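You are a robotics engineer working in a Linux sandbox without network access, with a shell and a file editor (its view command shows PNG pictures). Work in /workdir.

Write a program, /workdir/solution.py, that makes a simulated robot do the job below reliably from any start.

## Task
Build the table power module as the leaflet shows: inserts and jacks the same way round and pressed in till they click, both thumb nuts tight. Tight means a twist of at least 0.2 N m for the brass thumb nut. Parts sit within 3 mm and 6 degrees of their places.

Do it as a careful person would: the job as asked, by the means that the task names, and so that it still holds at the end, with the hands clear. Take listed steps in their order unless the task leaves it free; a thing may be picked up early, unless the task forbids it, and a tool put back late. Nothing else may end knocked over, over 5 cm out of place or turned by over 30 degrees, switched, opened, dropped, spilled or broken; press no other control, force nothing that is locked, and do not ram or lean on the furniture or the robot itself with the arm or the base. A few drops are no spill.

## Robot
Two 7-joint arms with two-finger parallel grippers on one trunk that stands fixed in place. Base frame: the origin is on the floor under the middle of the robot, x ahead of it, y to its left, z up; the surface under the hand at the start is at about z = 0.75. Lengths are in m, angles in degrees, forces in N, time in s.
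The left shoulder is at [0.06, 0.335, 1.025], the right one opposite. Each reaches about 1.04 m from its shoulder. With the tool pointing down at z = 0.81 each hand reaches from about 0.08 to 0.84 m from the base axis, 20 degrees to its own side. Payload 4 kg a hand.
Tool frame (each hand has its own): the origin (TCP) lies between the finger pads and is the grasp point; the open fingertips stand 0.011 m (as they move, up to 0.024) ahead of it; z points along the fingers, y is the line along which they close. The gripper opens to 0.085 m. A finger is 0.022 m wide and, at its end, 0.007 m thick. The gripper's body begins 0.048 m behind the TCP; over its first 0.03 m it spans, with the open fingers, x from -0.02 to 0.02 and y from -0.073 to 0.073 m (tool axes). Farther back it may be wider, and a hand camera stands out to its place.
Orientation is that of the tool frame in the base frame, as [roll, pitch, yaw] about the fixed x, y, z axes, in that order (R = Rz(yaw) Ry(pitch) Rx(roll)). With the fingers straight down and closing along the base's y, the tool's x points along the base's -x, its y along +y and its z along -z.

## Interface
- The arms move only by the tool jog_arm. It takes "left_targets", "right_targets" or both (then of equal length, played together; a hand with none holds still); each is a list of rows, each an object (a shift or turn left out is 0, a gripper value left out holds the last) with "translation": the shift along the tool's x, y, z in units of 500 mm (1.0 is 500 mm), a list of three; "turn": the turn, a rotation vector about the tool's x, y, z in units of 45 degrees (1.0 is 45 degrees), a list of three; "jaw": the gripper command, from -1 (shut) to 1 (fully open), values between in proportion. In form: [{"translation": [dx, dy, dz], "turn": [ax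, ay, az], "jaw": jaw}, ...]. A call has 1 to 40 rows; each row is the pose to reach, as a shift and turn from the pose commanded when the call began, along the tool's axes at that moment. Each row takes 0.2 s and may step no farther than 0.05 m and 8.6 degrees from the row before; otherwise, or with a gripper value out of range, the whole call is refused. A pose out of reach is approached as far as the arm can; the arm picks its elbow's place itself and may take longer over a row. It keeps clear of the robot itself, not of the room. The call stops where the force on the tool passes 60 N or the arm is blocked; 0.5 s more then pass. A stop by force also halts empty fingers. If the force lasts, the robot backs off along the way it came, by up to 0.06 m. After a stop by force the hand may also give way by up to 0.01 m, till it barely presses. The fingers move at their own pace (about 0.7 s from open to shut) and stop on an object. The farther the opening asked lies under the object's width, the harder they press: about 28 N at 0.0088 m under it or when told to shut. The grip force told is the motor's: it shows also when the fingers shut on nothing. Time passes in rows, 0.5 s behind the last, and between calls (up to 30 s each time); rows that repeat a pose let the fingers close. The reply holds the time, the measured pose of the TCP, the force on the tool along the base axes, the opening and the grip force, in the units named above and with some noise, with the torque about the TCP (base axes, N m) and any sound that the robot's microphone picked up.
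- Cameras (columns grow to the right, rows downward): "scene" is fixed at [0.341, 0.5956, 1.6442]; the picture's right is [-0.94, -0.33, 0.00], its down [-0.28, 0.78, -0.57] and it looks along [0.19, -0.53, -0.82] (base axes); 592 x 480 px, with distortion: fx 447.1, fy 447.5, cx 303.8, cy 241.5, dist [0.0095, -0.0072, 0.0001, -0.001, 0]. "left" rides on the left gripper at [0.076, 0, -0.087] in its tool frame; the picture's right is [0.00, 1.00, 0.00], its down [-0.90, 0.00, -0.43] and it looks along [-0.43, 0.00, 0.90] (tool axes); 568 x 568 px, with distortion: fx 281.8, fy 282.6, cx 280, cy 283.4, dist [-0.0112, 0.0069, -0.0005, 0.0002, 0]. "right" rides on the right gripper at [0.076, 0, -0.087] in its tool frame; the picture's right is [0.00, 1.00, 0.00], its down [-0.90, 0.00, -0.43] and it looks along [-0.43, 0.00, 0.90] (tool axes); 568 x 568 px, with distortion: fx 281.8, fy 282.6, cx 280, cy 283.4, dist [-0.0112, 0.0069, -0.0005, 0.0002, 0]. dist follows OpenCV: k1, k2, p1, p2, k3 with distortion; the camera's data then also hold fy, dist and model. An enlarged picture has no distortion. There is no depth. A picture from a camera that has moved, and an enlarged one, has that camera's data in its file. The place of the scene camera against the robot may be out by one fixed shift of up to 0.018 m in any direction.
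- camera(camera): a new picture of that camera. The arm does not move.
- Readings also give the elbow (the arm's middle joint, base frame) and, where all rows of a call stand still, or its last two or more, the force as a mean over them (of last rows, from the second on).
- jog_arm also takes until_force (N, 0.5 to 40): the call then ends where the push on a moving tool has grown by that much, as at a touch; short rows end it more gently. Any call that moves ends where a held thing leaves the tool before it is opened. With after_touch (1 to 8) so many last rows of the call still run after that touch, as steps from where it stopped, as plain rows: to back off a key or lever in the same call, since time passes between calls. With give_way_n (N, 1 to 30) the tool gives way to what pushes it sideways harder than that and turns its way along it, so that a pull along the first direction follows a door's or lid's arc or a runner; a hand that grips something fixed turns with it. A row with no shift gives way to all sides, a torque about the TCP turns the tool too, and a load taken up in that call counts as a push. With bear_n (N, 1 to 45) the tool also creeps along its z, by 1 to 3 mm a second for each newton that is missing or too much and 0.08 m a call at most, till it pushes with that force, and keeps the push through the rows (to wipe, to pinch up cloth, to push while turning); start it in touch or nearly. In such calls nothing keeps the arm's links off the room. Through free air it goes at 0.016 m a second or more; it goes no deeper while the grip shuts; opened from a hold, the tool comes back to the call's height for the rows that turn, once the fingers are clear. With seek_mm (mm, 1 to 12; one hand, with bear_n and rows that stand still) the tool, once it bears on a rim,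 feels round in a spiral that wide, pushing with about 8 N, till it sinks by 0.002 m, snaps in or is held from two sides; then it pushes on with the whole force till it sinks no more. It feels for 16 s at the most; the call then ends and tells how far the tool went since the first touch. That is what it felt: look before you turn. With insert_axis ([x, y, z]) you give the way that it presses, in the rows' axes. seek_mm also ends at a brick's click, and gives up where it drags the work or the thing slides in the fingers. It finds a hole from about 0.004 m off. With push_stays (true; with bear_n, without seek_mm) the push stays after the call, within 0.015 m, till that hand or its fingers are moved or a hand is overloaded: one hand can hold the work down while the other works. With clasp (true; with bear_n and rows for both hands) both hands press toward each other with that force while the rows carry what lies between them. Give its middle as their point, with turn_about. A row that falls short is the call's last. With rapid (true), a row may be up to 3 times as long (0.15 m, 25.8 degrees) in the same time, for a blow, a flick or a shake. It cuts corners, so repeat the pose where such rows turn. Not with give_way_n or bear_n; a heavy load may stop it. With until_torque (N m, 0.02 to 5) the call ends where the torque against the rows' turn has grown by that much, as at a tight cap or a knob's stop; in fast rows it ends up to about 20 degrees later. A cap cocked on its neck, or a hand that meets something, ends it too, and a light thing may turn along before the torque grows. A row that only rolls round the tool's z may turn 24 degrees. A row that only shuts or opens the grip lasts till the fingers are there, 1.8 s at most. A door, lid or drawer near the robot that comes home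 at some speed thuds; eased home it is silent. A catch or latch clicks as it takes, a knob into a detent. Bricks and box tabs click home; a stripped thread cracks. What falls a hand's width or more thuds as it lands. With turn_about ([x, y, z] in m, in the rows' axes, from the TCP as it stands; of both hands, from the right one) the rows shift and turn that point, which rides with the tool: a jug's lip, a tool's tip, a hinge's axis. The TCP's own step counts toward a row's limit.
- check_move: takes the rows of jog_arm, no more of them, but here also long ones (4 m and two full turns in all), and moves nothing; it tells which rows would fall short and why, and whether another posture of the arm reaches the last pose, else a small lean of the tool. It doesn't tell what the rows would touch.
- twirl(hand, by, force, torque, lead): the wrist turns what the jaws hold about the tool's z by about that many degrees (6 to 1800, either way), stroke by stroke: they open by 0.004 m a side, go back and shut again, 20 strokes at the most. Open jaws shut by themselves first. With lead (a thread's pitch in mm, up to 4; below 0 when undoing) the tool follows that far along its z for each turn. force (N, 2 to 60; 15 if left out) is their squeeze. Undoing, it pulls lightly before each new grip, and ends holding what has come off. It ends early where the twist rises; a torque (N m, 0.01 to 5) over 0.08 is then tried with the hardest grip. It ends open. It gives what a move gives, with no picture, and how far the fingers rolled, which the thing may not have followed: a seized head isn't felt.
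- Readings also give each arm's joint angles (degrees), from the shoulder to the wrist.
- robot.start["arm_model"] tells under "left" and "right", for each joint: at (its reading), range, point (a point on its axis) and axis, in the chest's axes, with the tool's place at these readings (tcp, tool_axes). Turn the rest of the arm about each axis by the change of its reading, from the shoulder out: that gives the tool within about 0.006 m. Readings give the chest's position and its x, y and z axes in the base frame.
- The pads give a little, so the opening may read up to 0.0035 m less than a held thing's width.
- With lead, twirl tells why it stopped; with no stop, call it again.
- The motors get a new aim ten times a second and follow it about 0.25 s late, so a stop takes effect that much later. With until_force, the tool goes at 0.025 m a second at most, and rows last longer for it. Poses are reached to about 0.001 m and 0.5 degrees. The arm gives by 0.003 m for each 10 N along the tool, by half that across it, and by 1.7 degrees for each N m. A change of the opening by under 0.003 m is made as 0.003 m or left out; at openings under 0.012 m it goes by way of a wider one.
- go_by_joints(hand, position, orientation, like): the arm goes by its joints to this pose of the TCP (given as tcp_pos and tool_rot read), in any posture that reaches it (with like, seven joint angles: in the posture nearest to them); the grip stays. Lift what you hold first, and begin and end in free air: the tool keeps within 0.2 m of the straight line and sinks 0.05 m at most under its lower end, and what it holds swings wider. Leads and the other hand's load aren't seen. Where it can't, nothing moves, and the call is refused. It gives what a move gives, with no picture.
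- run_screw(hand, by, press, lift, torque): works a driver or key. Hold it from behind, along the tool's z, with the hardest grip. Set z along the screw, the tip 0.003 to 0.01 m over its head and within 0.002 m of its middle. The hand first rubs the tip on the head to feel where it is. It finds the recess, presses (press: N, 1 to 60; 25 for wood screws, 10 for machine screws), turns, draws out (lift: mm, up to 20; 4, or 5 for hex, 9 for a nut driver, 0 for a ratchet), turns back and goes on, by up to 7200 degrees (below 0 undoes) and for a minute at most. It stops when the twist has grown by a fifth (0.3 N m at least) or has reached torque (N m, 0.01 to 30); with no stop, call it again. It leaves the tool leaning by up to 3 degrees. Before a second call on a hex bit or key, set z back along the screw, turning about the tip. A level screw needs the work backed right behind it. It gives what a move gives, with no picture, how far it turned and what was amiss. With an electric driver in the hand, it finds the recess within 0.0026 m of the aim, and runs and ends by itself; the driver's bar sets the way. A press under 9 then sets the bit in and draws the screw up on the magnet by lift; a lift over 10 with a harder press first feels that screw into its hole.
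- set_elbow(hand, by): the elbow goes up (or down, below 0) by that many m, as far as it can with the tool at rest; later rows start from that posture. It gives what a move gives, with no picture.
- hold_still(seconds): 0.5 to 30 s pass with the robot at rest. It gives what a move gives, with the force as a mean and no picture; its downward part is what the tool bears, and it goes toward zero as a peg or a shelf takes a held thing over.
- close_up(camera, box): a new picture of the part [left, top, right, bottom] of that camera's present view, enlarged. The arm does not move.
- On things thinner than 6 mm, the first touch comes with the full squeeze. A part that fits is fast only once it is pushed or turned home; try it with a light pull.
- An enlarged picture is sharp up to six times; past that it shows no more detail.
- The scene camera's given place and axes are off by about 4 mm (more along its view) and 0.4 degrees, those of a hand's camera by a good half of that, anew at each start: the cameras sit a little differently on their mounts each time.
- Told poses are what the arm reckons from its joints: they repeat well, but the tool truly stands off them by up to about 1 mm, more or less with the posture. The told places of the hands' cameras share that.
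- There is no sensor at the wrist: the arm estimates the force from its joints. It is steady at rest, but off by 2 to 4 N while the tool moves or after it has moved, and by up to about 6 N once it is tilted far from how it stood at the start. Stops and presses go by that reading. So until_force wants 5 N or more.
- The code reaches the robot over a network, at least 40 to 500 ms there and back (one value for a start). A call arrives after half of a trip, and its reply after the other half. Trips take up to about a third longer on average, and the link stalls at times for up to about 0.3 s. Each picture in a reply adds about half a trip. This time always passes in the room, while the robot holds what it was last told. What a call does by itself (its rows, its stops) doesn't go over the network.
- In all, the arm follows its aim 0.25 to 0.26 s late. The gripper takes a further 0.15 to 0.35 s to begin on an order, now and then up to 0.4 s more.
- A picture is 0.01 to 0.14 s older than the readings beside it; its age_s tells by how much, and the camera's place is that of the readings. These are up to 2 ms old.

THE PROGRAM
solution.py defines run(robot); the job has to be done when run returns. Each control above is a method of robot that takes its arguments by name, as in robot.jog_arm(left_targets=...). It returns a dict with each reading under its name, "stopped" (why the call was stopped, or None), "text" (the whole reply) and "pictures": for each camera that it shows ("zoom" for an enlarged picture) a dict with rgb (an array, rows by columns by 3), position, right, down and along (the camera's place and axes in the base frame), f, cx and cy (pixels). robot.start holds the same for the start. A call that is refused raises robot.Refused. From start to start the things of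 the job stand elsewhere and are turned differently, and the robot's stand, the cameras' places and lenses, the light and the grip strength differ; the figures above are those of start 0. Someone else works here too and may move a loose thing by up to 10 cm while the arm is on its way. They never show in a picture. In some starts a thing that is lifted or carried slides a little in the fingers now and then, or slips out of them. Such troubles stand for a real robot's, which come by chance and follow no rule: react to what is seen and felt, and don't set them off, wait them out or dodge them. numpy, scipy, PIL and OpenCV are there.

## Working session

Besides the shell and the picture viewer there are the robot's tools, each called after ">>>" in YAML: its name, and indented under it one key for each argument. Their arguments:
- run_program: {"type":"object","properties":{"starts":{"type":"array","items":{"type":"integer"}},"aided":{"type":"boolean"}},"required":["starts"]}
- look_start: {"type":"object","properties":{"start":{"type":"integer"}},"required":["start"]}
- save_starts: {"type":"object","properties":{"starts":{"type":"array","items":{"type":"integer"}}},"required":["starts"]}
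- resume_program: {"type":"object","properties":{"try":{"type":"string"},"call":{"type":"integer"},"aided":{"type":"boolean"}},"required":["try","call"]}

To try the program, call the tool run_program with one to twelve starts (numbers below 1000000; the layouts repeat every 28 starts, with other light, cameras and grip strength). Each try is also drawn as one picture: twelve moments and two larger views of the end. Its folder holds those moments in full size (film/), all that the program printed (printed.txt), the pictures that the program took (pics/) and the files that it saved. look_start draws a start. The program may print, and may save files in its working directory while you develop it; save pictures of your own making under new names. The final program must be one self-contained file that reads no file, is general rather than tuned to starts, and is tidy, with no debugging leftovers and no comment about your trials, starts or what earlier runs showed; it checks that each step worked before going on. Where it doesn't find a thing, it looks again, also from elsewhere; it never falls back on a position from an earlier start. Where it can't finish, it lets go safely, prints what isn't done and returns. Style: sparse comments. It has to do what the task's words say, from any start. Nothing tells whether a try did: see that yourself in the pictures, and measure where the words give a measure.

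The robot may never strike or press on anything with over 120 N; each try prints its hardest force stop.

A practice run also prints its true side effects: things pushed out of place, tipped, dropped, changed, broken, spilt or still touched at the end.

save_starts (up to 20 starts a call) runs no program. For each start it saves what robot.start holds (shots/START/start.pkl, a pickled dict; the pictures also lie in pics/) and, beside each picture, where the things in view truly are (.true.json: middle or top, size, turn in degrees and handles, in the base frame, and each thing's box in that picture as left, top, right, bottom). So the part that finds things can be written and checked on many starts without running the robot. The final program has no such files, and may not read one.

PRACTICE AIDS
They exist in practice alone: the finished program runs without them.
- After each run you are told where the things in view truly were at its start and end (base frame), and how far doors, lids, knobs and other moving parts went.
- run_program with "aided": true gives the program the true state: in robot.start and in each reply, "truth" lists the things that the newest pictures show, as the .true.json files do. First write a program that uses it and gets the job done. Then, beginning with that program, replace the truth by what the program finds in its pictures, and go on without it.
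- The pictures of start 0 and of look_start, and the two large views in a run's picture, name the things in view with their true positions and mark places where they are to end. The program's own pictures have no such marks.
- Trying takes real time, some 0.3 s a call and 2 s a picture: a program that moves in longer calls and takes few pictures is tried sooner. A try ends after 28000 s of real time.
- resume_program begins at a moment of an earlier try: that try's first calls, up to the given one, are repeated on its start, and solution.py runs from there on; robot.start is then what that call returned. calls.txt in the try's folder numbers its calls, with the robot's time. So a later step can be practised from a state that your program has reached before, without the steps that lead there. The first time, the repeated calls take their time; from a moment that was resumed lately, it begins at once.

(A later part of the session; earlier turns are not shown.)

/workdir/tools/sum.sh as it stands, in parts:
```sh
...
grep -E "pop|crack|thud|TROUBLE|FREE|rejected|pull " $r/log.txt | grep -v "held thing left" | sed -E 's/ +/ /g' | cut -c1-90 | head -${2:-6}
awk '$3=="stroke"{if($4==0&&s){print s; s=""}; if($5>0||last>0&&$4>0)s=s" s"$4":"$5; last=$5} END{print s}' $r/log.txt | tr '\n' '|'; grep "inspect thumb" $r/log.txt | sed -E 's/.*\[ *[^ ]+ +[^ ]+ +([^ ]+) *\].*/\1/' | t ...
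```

>>> run_program:
  starts: [258,259,260,261,262,263,264,265]

```text
start 258: the program ran to its end; ended at 1066 s after 580 calls; force stops 0; side effects: none; picture: runs/025_start258/film.png
truly, at the start (base frame, m): face frame middle [0.466, 0.082, 0.764], turned -87.0 degrees; switch insert middle [0.601, -0.197, 0.777], turned 177.0 degrees; socket insert middle [0.709, 0.334, 0.777], turned -161.0 degrees; socket insert middle [0.538, 0.419, 0.777], turned -149.0 degrees; socket insert middle [0.701, 0.233, 0.777], turned -84.0 degrees; charger insert middle [0.576, 0.326, 0.777], turned 12.0 degrees; data insert middle [0.449, -0.156, 0.777], turned 88.0 degrees; yellow data jack middle [0.527, -0.173, 0.765], turned -173.0 degrees; green data jack middle [0.499, -0.281, 0.765], turned -163.0 degrees; brass thumb nut middle [0.459, 0.334, 0.765], turned 18.0 degrees; brass thumb nut middle [0.5, -0.229, 0.765], turned -54.0 degrees; power module channel middle [0.607, 0.059, 0.791], turned -90.0 degrees; green work board middle [0.597, 0.05, 0.754], turned -90.0 degrees; power module leaflet middle [0.857, 0.05, 0.883], turned -90.0 degrees
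truly, at the end (base frame, m): face frame middle [0.608, 0.05, 0.802], turned -90.0 degrees; switch insert middle [0.608, 0.17, 0.789], turned -90.0 degrees; socket insert middle [0.608, 0.026, 0.789], turned -90.0 degrees; socket insert middle [0.608, 0.122, 0.789], turned -90.0 degrees; socket insert middle [0.608, 0.074, 0.789], turned -90.0 degrees; charger insert middle [0.608, -0.022, 0.789], turned -90.0 degrees; data insert middle [0.608, -0.07, 0.789], turned -90.0 degrees; yellow data jack middle [0.608, -0.059, 0.806], turned -90.0 degrees; green data jack middle [0.608, -0.08, 0.806], turned -90.0 degrees; brass thumb nut middle [0.46, 0.334, 0.765], turned 18.0 degrees; brass thumb nut middle [0.501, -0.229, 0.765], turned -54.0 degrees; power module channel middle [0.608, 0.059, 0.791], turned -90.0 degrees; green work board middle [0.598, 0.05, 0.754], turned -90.0 degrees; power module leaflet middle [0.857, 0.05, 0.883], turned -90.0 degrees
Trying again: the switch insert was missed
Trying again: the data insert slipped out
Trying again: the yellow jack slipped out
Trying again: the green jack slipped out
Trying again: the face frame slipped out
Stopped: the face frame could not be fitted
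Not done: face frame, thumb nut, thumb nut

start 259: the program ran to its end; ended at 1128 s after 590 calls; force stops 0; side effects: none; picture: runs/025_start259/film.png
truly, at the start (base frame, m): face frame middle [0.492, -0.05, 0.764], turned -90.0 degrees; switch insert middle [0.761, -0.306, 0.775], turned 27.0 degrees; socket insert middle [0.697, 0.079, 0.777], turned 110.0 degrees; socket insert middle [0.632, 0.329, 0.777], turned -141.0 degrees; socket insert middle [0.471, 0.284, 0.777], turned -131.0 degrees; charger insert middle [0.766, 0.227, 0.774], turned 111.0 degrees; data insert middle [0.626, -0.343, 0.777], turned 81.0 degrees; yellow data jack middle [0.725, -0.147, 0.765], turned -170.0 degrees; green data jack middle [0.523, -0.269, 0.765], turned 109.0 degrees; brass thumb nut middle [0.497, 0.357, 0.761], turned -68.0 degrees; brass thumb nut middle [0.584, -0.266, 0.765], turned 16.0 degrees; power module channel middle [0.607, -0.041, 0.791], turned -90.0 degrees; green work board middle [0.597, -0.05, 0.754], turned -90.0 degrees; wireless charging pad middle [0.61, -0.675, 0.755], turned -90.0 degrees
truly, at the end (base frame, m): face frame middle [0.607, -0.051, 0.802], turned -91.0 degrees; switch insert middle [0.61, 0.069, 0.789], turned -91.0 degrees; socket insert middle [0.608, -0.075, 0.789], turned -91.0 degrees; socket insert middle [0.609, 0.021, 0.789], turned -91.0 degrees; socket insert middle [0.608, -0.027, 0.789], turned -91.0 degrees; charger insert middle [0.607, -0.123, 0.789], turned -91.0 degrees; data insert middle [0.606, -0.171, 0.789], turned -91.0 degrees; yellow data jack middle [0.606, -0.161, 0.806], turned -91.0 degrees; green data jack middle [0.606, -0.182, 0.806], turned -91.0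 degrees; brass thumb nut middle [0.499, 0.357, 0.761], turned -61.0 degrees; brass thumb nut middle [0.587, -0.267, 0.765], turned 16.0 degrees; power module channel middle [0.608, -0.042, 0.791], turned -91.0 degrees; green work board middle [0.6, -0.051, 0.754], turned -90.0 degrees; power module leaflet middle [0.857, -0.05, 0.883], turned -90.0 degrees; tea towel middle [0.696, 0.665, 0.753], its own corners [[0.57, 0.765, 0.751], [0.569, 0.759, 0.753], [0.577, 0.76, 0.754], [0.58, 0.763, 0.757]], 26% lying open
Trying again: the right arm was stopped: stopped in row 5 (right hand): the held thing left the tool; the commanded pose is now the measured one
While freeing the right hand: the switch insert slipped out
Trying again: the socket insert slipped out
Trying again: the charger insert slipped out
Trying again: the data insert slipped out
Trying again: the face frame slipped out
Stopped: the face frame could not be fitted
Not done: face frame, thumb nut, thumb nut

start 260: the program ran to its end; ended at 1694 s after 726 calls; force stops 0; side effects: none; picture: runs/025_start260/film.png
truly, at the start (base frame, m): face frame middle [0.492, 0.1, 0.764], turned -90.0 degrees; switch insert middle [0.715, -0.075, 0.777], turned -30.0 degrees; socket insert middle [0.708, 0.295, 0.777], turned -74.0 degrees; socket insert middle [0.511, 0.495, 0.777], turned -2.0 degrees; socket insert middle [0.707, 0.16, 0.777], turned 95.0 degrees; charger insert middle [0.651, 0.459, 0.777], turned 166.0 degrees; data insert middle [0.446, -0.184, 0.777], turned -40.0 degrees; yellow data jack middle [0.432, -0.012, 0.762], turned 174.0 degrees; green data jack middle [0.436, 0.041, 0.763], turned 180.0 degrees; brass thumb nut middle [0.483, 0.378, 0.765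], turned 8.0 degrees; brass thumb nut middle [0.47, -0.27, 0.765], turned -98.0 degrees; power module channel middle [0.607, 0.109, 0.791], turned -90.0 degrees; green work board middle [0.597, 0.1, 0.754], turned -90.0 degrees; power module leaflet middle [0.857, 0.1, 0.883], turned -90.0 degrees
truly, at the end (base frame, m): face frame middle [0.608, 0.1, 0.802], turned -90.0 degrees; switch insert middle [0.609, 0.221, 0.789], turned -90.0 degrees; socket insert middle [0.608, 0.173, 0.789], turned -90.0 degrees; socket insert middle [0.608, 0.077, 0.789], turned -90.0 degrees; socket insert middle [0.608, 0.125, 0.789], turned -90.0 degrees; charger insert middle [0.608, 0.029, 0.789], turned -90.0 degrees; data insert middle [0.607, -0.019, 0.789], turned -90.0 degrees; yellow data jack middle [0.607, -0.009, 0.806], turned -90.0 degrees; green data jack middle [0.607, -0.03, 0.806], turned -90.0 degrees; brass thumb nut middle [0.609, 0.265, 0.815], turned -26.0 degrees; brass thumb nut middle [0.607, -0.063, 0.815], turned -174.0 degrees; power module channel middle [0.608, 0.11, 0.791], turned -90.0 degrees; green work board middle [0.598, 0.1, 0.754], turned -90.0 degrees; power module leaflet middle [0.857, 0.1, 0.883], turned -90.0 degrees
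Trying again: the switch insert slipped out
Trying again: the socket insert slipped out
Trying again: the left arm was stopped: stopped in row 6 (left hand): the held thing left the tool; the commanded pose is now the measured one
While freeing the left hand: the socket insert slipped out
Trying again: the charger insert slipped out
Trying again: the right arm was stopped: stopped in row 7 (right hand): the held thing left the tool; the commanded pose is now the measured one
While freeing the right hand: the data insert slipped out
Trying again: the yellow jack slipped out
Trying again: the green jack slipped out
Trying again: the face frame slipped out
Trying again: the thumb nut slipped out
The module is built.

start 261: the program ran to its end; ended at 911 s after 439 calls; force stops 0; side effects: none; picture: runs/025_start261/film.png
truly, at the start (base frame, m): face frame middle [0.492, 0.1, 0.764], turned -90.0 degrees; switch insert middle [0.561, -0.299, 0.777], turned 177.0 degrees; socket insert middle [0.461, 0.417, 0.777], turned -81.0 degrees; socket insert middle [0.559, 0.495, 0.777], turned 180.0 degrees; socket insert middle [0.616, 0.35, 0.777], turned -11.0 degrees; charger insert middle [0.763, 0.41, 0.775], turned 9.0 degrees; data insert middle [0.435, -0.202, 0.776], turned -27.0 degrees; yellow data jack middle [0.679, -0.267, 0.765], turned 79.0 degrees; green data jack middle [0.677, -0.214, 0.765], turned -99.0 degrees; brass thumb nut middle [0.716, 0.129, 0.765], turned 150.0 degrees; brass thumb nut middle [0.622, -0.187, 0.765], turned -176.0 degrees; power module channel middle [0.607, 0.109, 0.791], turned -90.0 degrees; green work board middle [0.597, 0.1, 0.754], turned -90.0 degrees; power module leaflet middle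 [0.857, 0.1, 0.883], turned -90.0 degrees
truly, at the end (base frame, m): face frame middle [0.606, 0.1, 0.802], turned -90.0 degrees; switch insert middle [0.607, 0.22, 0.789], turned -90.0 degrees; socket insert middle [0.607, 0.172, 0.789], turned -90.0 degrees; socket insert middle [0.606, 0.076, 0.789], turned -90.0 degrees; socket insert middle [0.606, 0.124, 0.789], turned -90.0 degrees; charger insert middle [0.606, 0.028, 0.789], turned -90.0 degrees; data insert middle [0.606, -0.02, 0.789], turned -90.0 degrees; yellow data jack middle [0.606, -0.009, 0.806], turned -90.0 degrees; green data jack middle [0.606, -0.03, 0.806], turned -90.0 degrees; brass thumb nut middle [0.607, 0.264, 0.815], turned 118.0 degrees; brass thumb nut middle [0.606, -0.064, 0.815], turned -48.0 degrees; power module channel middle [0.606, 0.109, 0.791], turned -90.0 degrees; green work board middle [0.597, 0.1, 0.754], turned -90.0 degrees; power module leaflet middle [0.857, 0.1, 0.883], turned -90.0 degrees
Trying again: the green jack slipped out
Trying again: the face frame slipped out
Trying again: the thumb nut slipped out
The module is built.

start 262: the program ran to its end; ended at 1908 s after 805 calls; force stops 0; side effects: none; picture: runs/025_start262/film.png
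truly, at the start (base frame, m): face frame middle [0.517, -0.083, 0.764], turned -76.0 degrees; switch insert middle [0.696, -0.3, 0.777], turned 130.0 degrees; socket insert middle [0.706, 0.247, 0.777], turned 144.0 degrees; socket insert middle [0.754, 0.097, 0.777], turned -26.0 degrees; socket insert middle [0.634, 0.344, 0.777], turned -178.0 degrees; charger insert middle [0.482, 0.262, 0.775], turned -119.0 degrees; data insert middle [0.791, -0.301, 0.777], turned -169.0 degrees; yellow data jack middle [0.754, -0.354, 0.765], turned -143.0 degrees; green data jack middle [0.729, -0.242, 0.765], turned -137.0 degrees; brass thumb nut middle [0.789, 0.208, 0.765], turned -178.0 degrees; brass thumb nut middle [0.62, -0.381, 0.765], turned -18.0 degrees; power module channel middle [0.657, -0.041, 0.791], turned -90.0 degrees; green work board middle [0.647, -0.05, 0.754], turned -90.0 degrees
truly, at the end (base frame, m): face frame middle [0.517, -0.083, 0.764], turned -76.0 degrees; switch insert middle [0.658, 0.07, 0.789], turned -90.0 degrees; socket insert middle [0.658, -0.026, 0.789], turned -90.0 degrees; socket insert middle [0.658, -0.074, 0.789], turned -90.0 degrees; socket insert middle [0.658, 0.022, 0.789], turned -90.0 degrees; charger insert middle [0.658, -0.122, 0.789], turned -90.0 degrees; data insert middle [0.669, -0.194, 0.818], turned 153.0 degrees; yellow data jack middle [0.754, -0.354, 0.765], turned -144.0 degrees; green data jack middle [0.729, -0.243, 0.765], turned -138.0 degrees; brass thumb nut middle [0.789, 0.208, 0.765], turned -178.0 degrees; brass thumb nut middle [0.62, -0.381, 0.765], turned -18.0 degrees; power module channel middle [0.658, -0.041, 0.791], turned -90.0 degrees; green work board middle [0.647, -0.05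, 0.754], turned -90.0 degrees; power module leaflet middle [0.907, -0.05, 0.883], turned -90.0 degrees
Trying again: the socket insert slipped out
Trying again: the charger insert slipped out
Trying again: the data insert slipped out
Trying again: no way was found to take the data insert
Trying again: no way was found to take the data insert
Trying again: no way was found to take the data insert
Trying again: no way was found to take the data insert
Trying again: no way was found to take the data insert
Trying again: no way was found to take the data insert
Trying again: no way was found to take the data insert
Stopped: the data insert could not be fitted
Not done: data insert, yellow jack, green jack, face frame, thumb nut, thumb nut

start 263: the program ran to its end; ended at 1126 s after 574 calls; force stops 0; side effects: none; picture: runs/025_start263/film.png
truly, at the start (base frame, m): face frame middle [0.484, 0.081, 0.764], turned 80.0 degrees; switch insert middle [0.731, -0.32, 0.777], turned 163.0 degrees; socket insert middle [0.677, 0.305, 0.777], turned -90.0 degrees; socket insert middle [0.708, 0.217, 0.777], turned -139.0 degrees; socket insert middle [0.717, 0.395, 0.777], turned 160.0 degrees; charger insert middle [0.745, 0.307, 0.777], turned 138.0 degrees; data insert middle [0.647, -0.344, 0.777], turned 71.0 degrees; yellow data jack middle [0.58, -0.31, 0.765], turned -20.0 degrees; green data jack middle [0.459, -0.249, 0.765], turned 25.0 degrees; brass thumb nut middle [0.526, 0.43, 0.765], turned -156.0 degrees; brass thumb nut middle [0.468, -0.169, 0.765], turned -136.0 degrees; power module channel middle [0.607, 0.059, 0.791], turned -90.0 degrees; green work board middle [0.597, 0.05, 0.754], turned -90.0 degrees
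truly, at the end (base frame, m): face frame middle [0.607, 0.05, 0.802], turned 90.0 degrees; switch insert middle [0.607, 0.17, 0.789], turned -90.0 degrees; socket insert middle [0.607, 0.026, 0.789], turned -90.0 degrees; socket insert middle [0.607, 0.122, 0.789], turned -90.0 degrees; socket insert middle [0.607, 0.074, 0.789], turned -90.0 degrees; charger insert middle [0.607, -0.022, 0.789], turned -90.0 degrees; data insert middle [0.607, -0.07, 0.789], turned -90.0 degrees; yellow data jack middle [0.607, -0.06, 0.806], turned -90.0 degrees; green data jack middle [0.607, -0.081, 0.806], turned -90.0 degrees; brass thumb nut middle [0.526, 0.43, 0.765], turned -156.0 degrees; brass thumb nut middle [0.468, -0.169, 0.765], turned -136.0 degrees; power module channel middle [0.607, 0.059, 0.791], turned -90.0 degrees; green work board middle [0.597, 0.05, 0.754], turned -90.0 degrees; power module leaflet middle [0.857, 0.05, 0.883], turned -90.0 degrees
Trying again: the switch insert slipped out
Trying again: the green jack slipped out
Trying again: the green jack was missed
Trying again: the face frame slipped out
Stopped: the face frame could not be fitted
Not done: face frame, thumb nut, thumb nut

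start 264: the program ran to its end; ended at 917 s after 423 calls; force stops 0; side effects: none; picture: runs/025_start264/film.png
truly, at the start (base frame, m): face frame middle [0.542, 0.1, 0.764], turned -90.0 degrees; switch insert middle [0.592, -0.313, 0.775], turned -27.0 degrees; socket insert middle [0.647, 0.34, 0.777], turned -10.0 degrees; socket insert middle [0.525, 0.475, 0.777], turned -91.0 degrees; socket insert middle [0.592, 0.412, 0.777], turned -26.0 degrees; charger insert middle [0.503, 0.397, 0.777], turned 99.0 degrees; data insert middle [0.542, -0.143, 0.777], turned -108.0 degrees; yellow data jack middle [0.52, -0.268, 0.765], turned 116.0 degrees; green data jack middle [0.671, -0.135, 0.765], turned -88.0 degrees; brass thumb nut middle [0.782, 0.192, 0.765], turned 0.0 degrees; brass thumb nut middle [0.717, -0.294, 0.765], turned -46.0 degrees; power module channel middle [0.657, 0.109, 0.791], turned -90.0 degrees; green work board middle [0.647, 0.1, 0.754], turned -90.0 degrees
truly, at the end (base frame, m): face frame middle [0.542, 0.1, 0.764], turned -90.0 degrees; switch insert middle [0.657, 0.22, 0.789], turned -90.0 degrees; socket insert middle [0.657, 0.172, 0.789], turned -90.0 degrees; socket insert middle [0.657, 0.076, 0.789], turned -90.0 degrees; socket insert middle [0.657, 0.124, 0.789], turned -90.0 degrees; charger insert middle [0.658, -0.018, 0.813], turned 102.0 degrees; data insert middle [0.542, -0.143, 0.777], turned -108.0 degrees; yellow data jack middle [0.52, -0.268, 0.765], turned 107.0 degrees; green data jack middle [0.671, -0.135, 0.765], turned -76.0 degrees; brass thumb nut middle [0.782, 0.192, 0.765], turned -1.0 degrees; brass thumb nut middle [0.717, -0.294, 0.765], turned -46.0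 degrees; power module channel middle [0.657, 0.109, 0.791], turned -90.0 degrees; green work board middle [0.647, 0.1, 0.754], turned -90.0 degrees
Trying again: the socket insert slipped out
Trying again: the charger insert slipped out
Trying again: no way was found to take the charger insert
Trying again: no way was found to take the charger insert
Trying again: no way was found to take the charger insert
Trying again: no way was found to take the charger insert
Trying again: no way was found to take the charger insert
Trying again: no way was found to take the charger insert
Trying again: no way was found to take the charger insert
Stopped: the charger insert could not be fitted
Not done: charger insert, data insert, yellow jack, green jack, face frame, thumb nut, thumb nut

start 265: the program ran to its end; ended at 1249 s after 630 calls; force stops 0; side effects: none; picture: runs/025_start265/film.png
truly, at the start (base frame, m): face frame middle [0.492, -0.05, 0.764], turned -90.0 degrees; switch insert middle [0.457, -0.381, 0.777], turned 59.0 degrees; socket insert middle [0.708, 0.282, 0.777], turned 32.0 degrees; socket insert middle [0.444, 0.301, 0.777], turned 112.0 degrees; socket insert middle [0.479, 0.206, 0.777], turned -173.0 degrees; charger insert middle [0.563, 0.267, 0.777], turned 76.0 degrees; data insert middle [0.697, -0.135, 0.777], turned 89.0 degrees; yellow data jack middle [0.461, -0.258, 0.765], turned -42.0 degrees; green data jack middle [0.542, -0.275, 0.765], turned 1.0 degrees; brass thumb nut middle [0.698, 0.032, 0.765], turned 38.0 degrees; brass thumb nut middle [0.737, -0.295, 0.765], turned 178.0 degrees; power module channel middle [0.607, -0.041, 0.791], turned -90.0 degrees; green work board middle [0.597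, -0.05, 0.754], turned -90.0 degrees
truly, at the end (base frame, m): face frame middle [0.608, -0.051, 0.802], turned -90.0 degrees; switch insert middle [0.608, 0.07, 0.789], turned -90.0 degrees; socket insert middle [0.608, 0.022, 0.789], turned -90.0 degrees; socket insert middle [0.608, -0.026, 0.789], turned -90.0 degrees; socket insert middle [0.608, -0.074, 0.789], turned -90.0 degrees; charger insert middle [0.608, -0.122, 0.789], turned -90.0 degrees; data insert middle [0.608, -0.17, 0.789], turned -90.0 degrees; yellow data jack middle [0.608, -0.16, 0.806], turned -90.0 degrees; green data jack middle [0.608, -0.181, 0.806], turned -90.0 degrees; brass thumb nut middle [0.691, 0.033, 0.765], turned 17.0 degrees; brass thumb nut middle [0.738, -0.295, 0.765], turned 178.0 degrees; power module channel middle [0.608, -0.041, 0.791], turned -90.0 degrees; green work board middle [0.598, -0.05, 0.754], turned -90.0 degrees; power module leaflet middle [0.857, -0.05, 0.883], turned -90.0 degrees; tea towel middle [0.696, 0.665, 0.753], its own corners [[0.57, 0.765, 0.751], [0.569, 0.759, 0.753], [0.577, 0.76, 0.754], [0.58, 0.763, 0.757]], 26% lying open
Trying again: the socket insert slipped out
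Trying again: the charger insert slipped out
Trying again: the data insert slipped out
Trying again: the fingers met something beside the data insert
Trying again: the face frame slipped out
Stopped: the face frame could not be fitted
Not done: face frame, thumb nut, thumb nut
```

```bash
cd /workdir && for s in 258 259 263 265; do echo == $s; awk '/FORCED DROP face/{f=1} f' runs/025_start$s/log.txt | sed -E 's/ +/ /g' | cut -c1-150 | head -32; done
```

```text
== 258
 712 #385 FORCED DROP face frame [-29.14 0.53 84.7 ]
 716 #388 TROUBLE the face frame slipped out
 724 #393 register [608.08 49.12 795.83] -0.1427 0.81 0.77
 724 #393 inspect face frame [ 0.46 -0.02 -2.35 0.37 -0.02 -2.27] body 0.52 mark 0.11 ev 57 None
 728 #395 frame [523.35 51.05 764. ] [ 0. 0. -1.55] 0.98 734
 734 #397 frame [523.36 50.84 764. ] [-0. 0. -1.51] 0.95 546
 734 #397 plan face frame left final tilts 0 0 cost 3.1 0.007 [ 36. 51. 0. 78. -0. 51. -124.]
 741 #400 grip 0.0579 0.058 [-0.47 -0.22 -0.52] 31.8
 751 #409 register [608.18 48.51 796.52] 0.2015 0.65 0.82
 751 #409 register [607.91 48.89 796.2 ] 0.153 0.7 0.88
 751 #409 register [608.95 49.25 796.38] -0.1003 0.68 0.77
 751 #409 held [ 0.95 0.47 -0.38] [ 0. -0. -0.01] body 0.81 mark 0.31 ev 486
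 751 #409 held [0.77 0.57 1.07] [-0.1 -0.58 0.01] body 0.89 mark 0.28 ev 589
 759 #411 lowered [-0.13 -0.47 -0.51] [-0.38 -0.2 0.09] [-0.9 1.7 -1.9]
 765 #417 register [607.99 49.17 795.86] -0.128 0.77 0.76
 765 #417 inspect face frame [ 0.39 -0.2 -0.44 0.58 -0.2 0.97] body 0.98 mark 0.21 ev 399 None
 769 #419 frame [608.52 48.61 802. ] [-0. 0. -0.05] 0.93 577
 776 #421 frame [608.5 48.51 802. ] [ 0. -0. -0.07] 0.88 527
 776 #421 plan face frame left final tilts 0 0 cost -0.1 0.013 [28. 54. 0. 64. 0. 62. 63.]
 782 #424 grip 0.0579 0.058 [-0.09 0.2 -0.62] 31.4
 792 #433 register first 0.4842 0.6676
 792 #433 register [607.82 48.78 796.35] 0.1038 0.48 0.67
 792 #433 register [607.99 48.97 796.14] 0.1822 0.72 0.9
 792 #433 register [607.96 49.1 796.3 ] -0.1023 0.76 0.76
 792 #433 held [ 0.05 -0. -0.14] [ 0. 0. -0.01] body 0.78 mark 0.28 ev 421
 792 #433 held [ 0.23 -0.02 0.22] [ 0.2 0.21 -0.01] body 0.77 mark 0.25 ev 413
 799 #435 > jog_arm ["stopped in row 10 (left hand): the force on the tool changed by as much as was asked; the commanded pose now lies on the row's l
 801 #436 > jog_arm ["stopped in row 4 (left hand): the force on the tool changed by as much as was asked; the commanded pose now lies on the row's li
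 803 #436 lowered [-1.06 0.19 20.14] [ 0.4 -0.1 0.31] [-0.4 0.1 -2.3]
 805 #437 nudged [-0.36 0.79 11.74] [-2.8 0.6 8.5]
 806 #439 > jog_arm ['the left tool went since the first touch: [0.0009, -0.0004, -0.012]', 'stopped in row 8 (left hand): it sank and bears again, or
 812 #439 sought [ 0.14 0.29 -0.06] [-0.6 0.7 -3.4]
== 259
 755 #403 FORCED DROP face frame [27.87 0.84 83.5 ]
 760 #406 TROUBLE the face frame slipped out
 763 #408 > set_elbow ['right hand out of reach, approached as far as the arm can: row 1']
 765 #411 register [605.83 -51.31 796.47] -0.1143 0.78 0.75
 765 #411 inspect face frame [ 0.43 0.02 -2.11 0.25 0.02 -2.38] body 0.54 mark 0.08 ev 70 None
 768 #413 frame [698.46 -48.83 764. ] [-0. -0. -0.12] 0.83 645
 774 #415 frame [698.15 -49.47 764. ] [-0. -0. -0.15] 0.96 617
 774 #415 plan face frame right final tilts 0 0 cost 0.2 0.013 [24. 70. 0. 35. 0. 75. 66.]
 780 #418 grip 0.058 0.058 [-0.13 -0.25 -0.62] 40.3
 785 #422 > set_elbow ['left hand out of reach, approached as far as the arm can: row 1']
 793 #428 register [607.21 -50.42 795.93] -0.0937 0.67 0.84
 793 #428 register first 0.6513 0.4447
 793 #428 register [607.5 -50.04 795.76] 0.0664 0.65 0.44
 793 #428 register [605.45 -51.54 796.56] -0.1463 0.71 0.84
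 793 #428 held [ 0.21 -1.93 -0.13] [-0. -0. -0.] body 0.91 mark 0.29 ev 581
 793 #428 held [ 0.21 -1.93 -0.16] [-0.22 -0.01 -0. ] body 0.91 mark 0.30 ev 581
 804 #430 lowered [0.33 0.39 0.58] [ 0.7 0.2 -0.15] [-2.1 -1.4 4.6]
 811 #436 register [605.73 -51.22 796.38] -0.1117 0.78 0.73
 811 #436 inspect face frame [ 0.47 0.15 1.08 -0.69 0.15 0.04] body 0.99 mark 0.31 ev 338 None
 814 #438 frame [605.65 -51.01 802. ] [ 0. 0. -0.26] 0.82 478
 820 #440 frame [605.45 -51.01 802.75] [ 0. 0.16 -0.32] 0.91 542
 820 #440 plan face frame right final tilts 0 0 cost -0.1 0.013 [27. 54. 0. 64. -0. 62. 62.]
 827 #443 grip 0.058 0.058 [-0.58 1.02 1.83] 40.9
 836 #452 register [606.65 -50.2 796. ] -0.2041 0.62 0.83
 836 #452 register first 0.6647 0.448
 836 #452 register [606.92 -50.39 795.76] -0.0446 0.66 0.45
 836 #452 register [605.51 -51.26 797.22] -0.1969 0.75 0.84
 836 #452 held [ 0.21 -2.18 1.11] [ 0. -0. -0.01] body 0.76 mark 0.25 ev 386
 836 #452 held [ 0.13 -2.28 1.72] [0.47 0.15 0. ] body 0.78 mark 0.25 ev 406
 844 #454 > jog_arm ["stopped in row 17 (right hand): the force on the tool changed by as much as was asked; the commanded pose now lies on the row's 
 848 #454 lowered [-1.09 -0.19 -0.37] [-0.7 0.2 -0.1] [-2.1 1.6 0.9]
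 854 #460 register [605.18 -51.3 796.69] -0.203 0.81 0.75
== 263
 792 #390 FORCED DROP face frame [-20.51 -0.13 85. ]
 797 #393 TROUBLE the face frame slipped out
 801 #398 register [606.24 49.31 796.22] 0.1085 0.8 0.75
 801 #398 inspect face frame [ 0.71 0.08 -1.73 0.09 0.08 -2.76] body 0.50 mark 0.07 ev 47 None
 806 #400 frame [513.24 48.16 764. ] [0. 0. 4.29] 0.98 754
 812 #402 frame [513.19 48.79 764. ] [0. 0. 4.27] 0.99 633
 812 #402 plan face frame left final tilts 0 0 cost 0.0 0.013 [32. 48. 0. 87. 0. 46. 53.]
 818 #405 grip 0.058 0.058 [ 0.67 0.24 -0.12] 27.7
 832 #414 register [606.58 48.82 796.67] -0.0339 0.66 0.79
 832 #414 register [606.72 49.15 796.73] -0.0521 0.65 0.84
 832 #414 register [606.2 49.54 796.57] 0.001 0.71 0.76
 832 #414 held [-0.51 0.32 -0.17] [-0. -0. -0.] body 0.90 mark 0.29 ev 556
 832 #414 held [-0.71 0.3 -0.45] [-0.26 -0.18 -0. ] body 0.90 mark 0.25 ev 553
 836 #416 > jog_arm ["stopped in row 10 (left hand): the force on the tool changed by as much as was asked; the commanded pose now lies on the row's l
 841 #417 lowered [-0.62 0.63 0.31] [-0.09 0.1 0. ] [-1.7 0.4 2.3]
 848 #423 register [606.18 49.8 796.03] 0.0643 0.77 0.77
 848 #423 inspect face frame [ 0.02 0.2 1.46 -0.46 0.21 -0.69] body 0.98 mark 0.26 ev 358 None
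 852 #425 frame [606.32 49.02 802. ] [-0. 0. -0.01] 0.92 566
 860 #427 frame [605.85 49.6 802. ] [ 0. -0. -0.01] 0.88 524
 860 #427 plan face frame left final tilts 0 0 cost -0.1 0.013 [28. 54. 0. 64. 0. 62. 62.]
 868 #430 grip 0.058 0.058 [ 0.6 -0.05 -0.02] 27.8
 878 #439 register [606.76 48.96 796.43] -0.1233 0.63 0.77
 878 #439 register [606.52 49.03 796.41] -0.0484 0.66 0.84
 878 #439 register [606.44 49.61 796.51] 0.0218 0.71 0.75
 878 #439 held [-0.31 0.05 0.11] [-0. -0. 0.] body 0.90 mark 0.32 ev 561
 878 #439 held [-0.66 0.04 -0.24] [ 0.03 -0.3 -0. ] body 0.91 mark 0.30 ev 569
 886 #441 lowered [-0.19 0.13 0.18] [-0.29 -0. 0.08] [-1.1 0.2 0.7]
 892 #447 register [606.39 49.28 795.99] 0.1244 0.77 0.74
 892 #447 inspect face frame [ 0.5 0.17 1.47 -0.13 0.18 -0.45] body 0.99 mark 0.29 ev 335 None
 896 #449 frame [606.76 49.15 802. ] [-0. 0. -0.] 0.91 563
 903 #451 frame [606.49 49.63 802. ] [-0. -0. 0.01] 0.86 499
 903 #451 plan face frame left final tilts 0 0 cost -0.1 0.013 [ 28. 54. 0. 64. -0. 62. -118.]
== 265
 865 #435 FORCED DROP face frame [28.18 -0.28 81.9 ]
 870 #438 TROUBLE the face frame slipped out
 873 #442 register [609.22 -49.94 796.11] 0.1305 0.83 0.76
 873 #442 inspect face frame [ 0.35 0. -2.21 0.16 0. -2.35] body 0.52 mark 0.09 ev 58 None
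 877 #444 frame [695.62 -49.76 764. ] [-0. -0. -0.45] 0.99 698
 883 #446 frame [695.38 -50.91 764. ] [-0. 0. -0.46] 0.98 606
 883 #446 plan face frame right final tilts 0 0 cost 1.5 0.013 [26. 72. 0. 31. 0. 78. 64.]
 890 #449 grip 0.0581 0.058 [0.11 0.12 0.28] 42.9
 902 #458 register [607.48 -51.43 796.01] -0.0531 0.62 0.89
 902 #458 register first 0.6786 0.3524
 902 #458 register [607.67 -51.07 795.82] -0.1091 0.68 0.35
 902 #458 register [608.74 -50.02 796.77] 0.1427 0.71 0.85
 902 #458 held [ 1.46 1.26 -0.62] [0. 0. 0.01] body 0.90 mark 0.29 ev 560
 902 #458 held [ 1.86 1.24 -0.02] [0.23 0.37 0.01] body 0.90 mark 0.32 ev 560
 910 #460 > jog_arm ["stopped in row 15 (right hand): the force on the tool changed by as much as was asked; the commanded pose now lies on the row's 
 916 #461 lowered [-0.42 0.44 0.39] [-1.09 -0.2 0.15] [0.8 0.5 3.1]
 923 #467 register [609.18 -49.88 796.35] 0.2002 0.74 0.77
 923 #467 inspect face frame [-0.27 -0.11 -0.35 -0.63 -0.11 0.61] body 0.99 mark 0.31 ev 342 None
 927 #469 frame [607.96 -50.78 802. ] [0. 0. 0.16] 0.84 506
 934 #471 frame [608.31 -50.34 802. ] [ 0. -0. 0.1] 0.89 503
 934 #471 plan face frame right final tilts 0 0 cost -0.1 0.013 [ 27. 54. 0. 64. -0. 62. -117.]
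 942 #474 grip 0.0581 0.058 [-0.54 0.01 -0.22] 43.5
 952 #483 register [607.37 -50.83 796.41] -0.0878 0.57 0.75
 952 #483 register first 0.6784 0.4101
 952 #483 register [607.7 -51.11 795.89] 0.0783 0.68 0.41
 952 #483 register [609.07 -49.94 796.72] 0.087 0.73 0.77
 952 #483 held [-0.76 -1.53 -1.01] [-0. 0. 0.01] body 0.93 mark 0.34 ev 578
 952 #483 held [-0.69 -1.53 -1.21] [-0.06 0.12 0.01] body 0.93 mark 0.33 ev 582
 958 #485 > jog_arm ["stopped in row 14 (right hand): the force on the tool changed by as much as was asked; the commanded pose now lies on the row's 
 964 #486 lowered [-0.44 0.31 0.39] [-0.5 0.1 0. ] [0.3 3. 3.4]
 972 #492 register [609.09 -49.95 796.26] 0.183 0.77 0.76
 972 #492 inspect face frame [-0.38 -0.17 -0.25 -0.49 -0.17 1.09] body 0.99 mark 0.23 ev 339 None
```

```bash
cd /workdir && for r in runs/024* runs/025_start260 runs/025_start261; do echo "$(basename $r) $(grep -E 'inspect face' $r/log.txt | sed -E 's/ +/ /g' | cut -c1-110 | tr '\n' '|')"; done; cat tools/show.py; python3 tools/show.py 3 520 025_start258:417r,417,416 024_start250:$(grep -E 'inspect face' runs/024_start250/log.txt | sed -E 's/.*#([0-9]+).*/\1/')
```

```text
024_start250  745 #348 inspect face frame [-0.33 -0.11 -0.45 -0.56 -0.11 0.56] body 0.99 mark 0.95 ev 356 None|
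024_start251  484 #263 inspect face frame [-0.41 -0.18 -0.54 -0.38 -0.17 0.78] body 0.99 mark 0.92 ev 357 None|
024_start252  444 #249 inspect face frame [ 0.32 0.13 0.58 -0.3 0.13 0.1 ] body 0.99 mark 0.79 ev 360 None|
024_start253  501 #275 inspect face frame [-0.73 -0.06 0.61 -0.27 -0.06 0.94] body 0.98 mark 0.95 ev 392 None|
024_start254  593 #304 inspect face frame [-0.34 -0.18 -0.19 -0.39 -0.18 0.7 ] body 0.99 mark 0.96 ev 363 None|
024_start255  618 #292 inspect face frame [-0.52 -0.1 0.06 -0.61 -0.1 0.58] body 0.99 mark 0.96 ev 359 None|
024_start256  509 #260 inspect face frame [ 0.31 0.03 0.16 -0.37 0.03 0.04] body 0.98 mark 0.81 ev 420 None|
024_start257  471 #263 inspect face frame [-0.37 0.13 0.69 -0.73 0.14 -0.39] body 0.95 mark 0.89 ev 396 None|
025_start260  850 #397 inspect face frame [ 0.51 0.04 -2.13 0.31 0.04 -2.55] body 0.55 mark 0.17 ev 80 None| 902 #422 inspect face frame [ 0.48 -0.15 -0.01 0.65 -0.15 0.56] body 0.99 mark 0.40 ev 339 None|1003 #466 inspect face frame [ 0.89 0.02 0.67 -0.3 0.03 0.22] body 0.99 mark 0.45 ev 346 None|1053 #490 inspect face frame [ 0.4 -0. 0.44 0.04 -0. 0.05] body 0.99 mark 0.29 ev 340 None|1110 #516 inspect face frame [ 0.33 0.12 0.87 0.59 0.12 -0.25] body 0.99 mark 0.23 ev 336 None|1163 #541 inspect face frame [ 0.22 0.23 1.33 -0.17 0.24 -0.8 ] body 0.99 mark 0.19 ev 333 None|1215 #565 inspect face frame [-0.27 0.12 1.41 -0.49 0.13 0.12] body 0.99 mark 0.21 ev 337 None|1278 #593 inspect face frame [ 0.47 -0.21 -0.16 -0.24 -0.21 0.7 ] body 0.99 mark 0.56 ev 349 None|
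025_start261  543 #304 inspect face frame [ 0.24 0.03 0.04 -0.57 0.03 -0.08] body 0.99 mark 0.85 ev 363 None|
import sys
exec(open('/workdir/tools/dev.py').read())
ims=[]
for a in sys.argv[3:]:
    r,cs=a.split(':'); K=kept(r)
    for c in cs.split(','):
        raw=c.endswith('r'); c=int(c.rstrip('r'))
        for k in K:
            if k['call']==c: ims.append(label(np.ascontiguousarray((255*(kview(k).rgb/255)**.7).astype('u1')),'#%d'%c) if raw else kdraw(k))
sheet(ims,int(sys.argv[1]),int(sys.argv[2]),'view/a.png')
```

View /workdir/view/a.png

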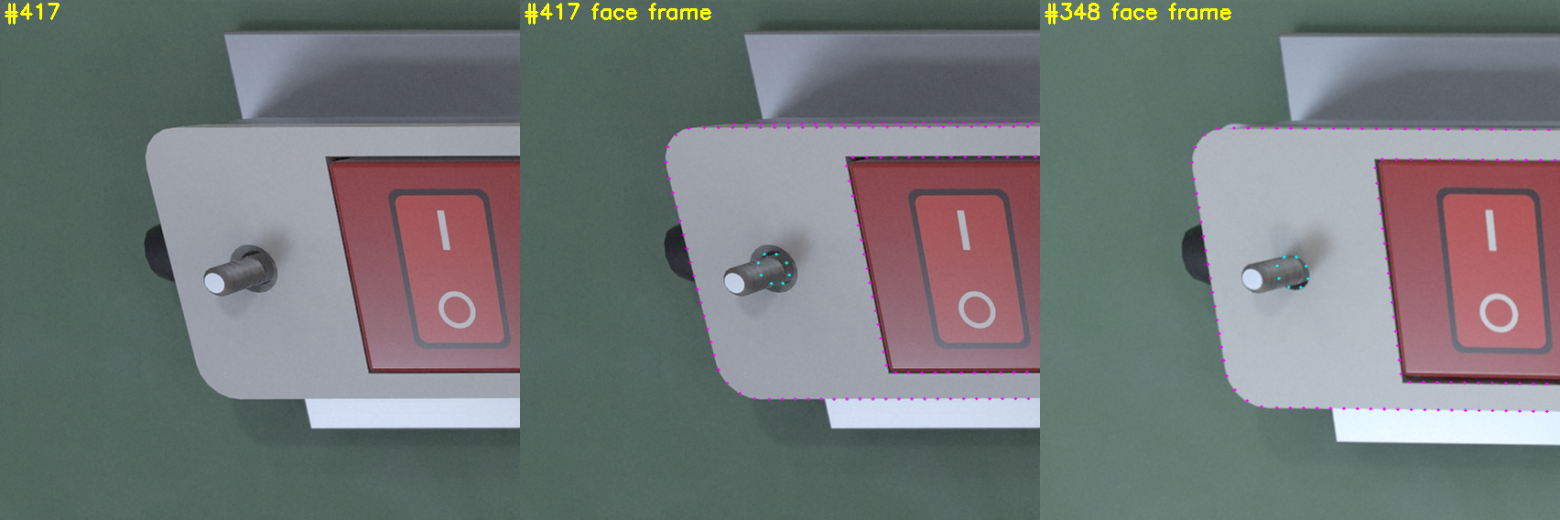

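```bash
cd /workdir && for s in "262 data" "264 charger"; do set -- $s; echo == $1; awk "/FORCED DROP $2/{f=1} f" runs/025_start$1/log.txt | sed -E 's/ +/ /g' | cut -c1-130 | head -16; done; for s in 258 259 260 261 262 263 264 265; do echo "$s: $(awk '/FORCED/{if(n)print n, t, c; n=$5" "$6; t=""; c=0} /examine/&&n&&t==""&&index($0,n){t=$0; sub(/.*\[/,"[",t); sub(/body.*/,"",t)} /DONE/&&n{print n,t,"plans",c; n=""} /plan /{c++}' runs/025_start$s/log.txt | sed -E 's/ +/ /g; s/\.[0-9]+//g' | tr '\n' '|')"; done
```

```text
== 262
 383 #191 FORCED DROP data insert [ 16.89 -112.85 67.79]
 387 #194 TROUBLE the data insert slipped out
 391 #197 register [657.97 -48.62 796.48] 0.4457 0.8 0.7
 391 #197 inspect data insert [ 0. -0.02 2.53] body 0.21 mark 0.22 ev -55 1.0
 410 #206 examine data insert [665.56 -73.37 834.82] tilt 104 body 0.83 mark 0.00 ev 73 0.9996
 410 #206 is data insert [7, 7, 7]
 422 #210 examine data insert [655.48 -62.99 838.58] tilt 93 body 0.64 mark 0.00 ev 38 0.6747
 422 #210 is data insert [-41, -41, -41]
 422 #210 other view data insert True
 431 #214 examine data insert [672.19 -70.67 827.85] tilt 177 body 0.88 mark 0.00 ev 85 0.9994
 431 #214 is data insert [-4, -4, -4]
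 438 #217 examine data insert [667.32 -73.77 831.53] tilt 89 body 0.78 mark 0.00 ev 62 0.9996
 438 #217 is data insert [-41, -41, -41]
 438 #217 other view data insert True
 446 #220 examine data insert [657.05 -93.76 823.34] tilt 90 body 0.82 mark 0.00 ev 51 0.3958
 446 #220 is data insert [4, 4, 4]
== 264
 505 #212 FORCED DROP charger insert [ 5.87 -63.37 69.2 ]
 510 #215 TROUBLE the charger insert slipped out
 513 #218 register [657.59 99.44 796.06] 0.0223 0.74 0.6
 513 #218 inspect charger insert [ 0.02 0.11 -2.4 ] body 0.44 mark 0.02 ev -40 0.0167
 518 #221 examine charger insert [658.23 -11.28 820.59] tilt 133 body 0.73 mark 0.00 ev 58 1.0
 518 #221 rejected
 528 #224 > set_elbow ['right hand out of reach, approached as far as the arm can: row 1']
 530 #226 examine charger insert [654.87 -12.97 799.9 ] tilt 123 body 0.53 mark 0.00 ev 23 1.0
 530 #226 rejected
 541 #230 examine charger insert [659.1 -17.75 813.74] tilt 129 body 0.95 mark 0.00 ev 106 1.0
 541 #230 is charger insert [-4, -4, -4]
 541 #230 other view charger insert False
 551 #234 examine charger insert [658.74 -18.03 813.52] tilt 128 body 0.92 mark 0.00 ev 95 1.0
 551 #234 is charger insert [5, 4, 4]
 551 #234 other view charger insert False
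 556 #237 examine charger insert [658.62 -18.23 813.56] tilt 52 body 0.88 mark 0.00 ev 88 1.0
258: data insert [ 623 -208 785] tilt 80 plans 2|yellow jack [718 -56 766 ] tilt 90 plans 3|green jack [523 -15 772. ] tilt 180 plans 3|
259: socket insert [703 12 780 ] tilt 90 plans 1|charger insert [ 607 -125 817 ] tilt 71 plans 3|data insert [ 751 -179 782 ] tilt 63 plans 2|
260: switch insert [603 154 815. ] tilt 0 plans 1|socket insert [540 395 777. ] tilt 0 plans 1|charger insert [590 21 815. ] tilt 0 plans 1|yellow jack [563 34 778. ] tilt 0 plans 2|green jack [607 28 822. ] tilt 0 plans 1|face frame plans 7|thumb nut [701 -45 765 ] tilt 0 plans 1|
261: green jack [543 -41 770] tilt 90 plans 3|face frame plans 0|thumb nut [748 -65 765 ] tilt 0 plans 1|
262: socket insert [674 -25 801] tilt 119 plans 1|charger insert [ 733 -104 777. ] tilt 0 plans 1|
263: switch insert [715 156 774] tilt 98 plans 3|green jack [756 19 764] tilt 89 plans 4|
264: socket insert [785 145 777. ] tilt 180 plans 1|
265: socket insert [700 -35 780 ] tilt 90 plans 1|charger insert [ 608 -187 823] tilt 105 plans 3|data insert [ 710 -158 773] tilt 93 plans 4|
```

```bash
cd /workdir && awk "/FORCED DROP data/{f=1} f" runs/025_start262/log.txt | grep -E "examine|plan|TROUBLE|other" | sed -E 's/ +/ /g' | cut -c1-110 | sed -n 8,30p; python3 tools/show.py 4 400 025_start262:206,214,217,220 025_start264:221,230,234,237
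```

```text
 446 #220 examine data insert [657.05 -93.76 823.34] tilt 90 body 0.82 mark 0.00 ev 51 0.3958
 451 #223 examine data insert [656.87 -98.7 816.29] tilt 90 body 0.82 mark 0.00 ev 51 0.3947
 451 #223 other view data insert True
 464 #227 examine data insert [ 667.41 -113.62 812.56] tilt 82 body 0.89 mark 0.00 ev 52 0.2993
 484 #236 examine data insert [665.71 -73.16 834.64] tilt 76 body 0.83 mark 0.00 ev 72 1.0
 495 #240 examine data insert [655.05 -62.6 838.83] tilt 87 body 0.63 mark 0.00 ev 37 0.6684
 520 #250 examine data insert [657.04 -23.04 822.44] tilt 101 body 0.88 mark 0.00 ev 81 0.9869
 525 #253 examine data insert [657.35 -28.89 822.09] tilt 92 body 0.89 mark 0.00 ev 63 0.9848
 525 #253 other view data insert True
 536 #257 examine data insert [630.86 -44.39 833.32] tilt 95 body 0.57 mark 0.89 ev 27 0.9994
 536 #257 TROUBLE no way was found to take the data insert
 547 #261 examine green jack [ 729.09 -241.82 765.3 ] tilt 90 body 0.96 mark 0.60 ev 25 None
 556 #265 examine green jack [ 731.44 -240.53 765.3 ] tilt 90 body 0.87 mark 0.00 ev 39 1.0
 565 #269 examine data insert [657.05 -23.36 822.38] tilt 79 body 0.89 mark 0.00 ev 83 0.9839
 571 #272 examine data insert [647.21 -24.31 833.39] tilt 148 body 0.71 mark 0.00 ev 53 0.9973
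 571 #272 other view data insert True
 583 #277 examine data insert [645.64 -34.77 820.9 ] tilt 87 body 0.63 mark 0.00 ev 26 0.9673
 592 #281 examine green jack [ 728.92 -242.05 765.3 ] tilt 90 body 0.96 mark 0.62 ev 24 None
 602 #285 examine green jack [ 730.84 -240.79 767.41] tilt 91 body 0.87 mark 0.00 ev 42 1.0
 611 #289 examine data insert [656.93 -23.36 822.49] tilt 79 body 0.89 mark 0.00 ev 82 0.9996
 616 #292 examine data insert [657.35 -28.73 821.9 ] tilt 87 body 0.89 mark 0.00 ev 63 0.993
 616 #292 other view data insert True
 625 #296 examine data insert [635. -39.11 835.51] tilt 93 body 0.58 mark 0.00 ev 26 0.9564
```

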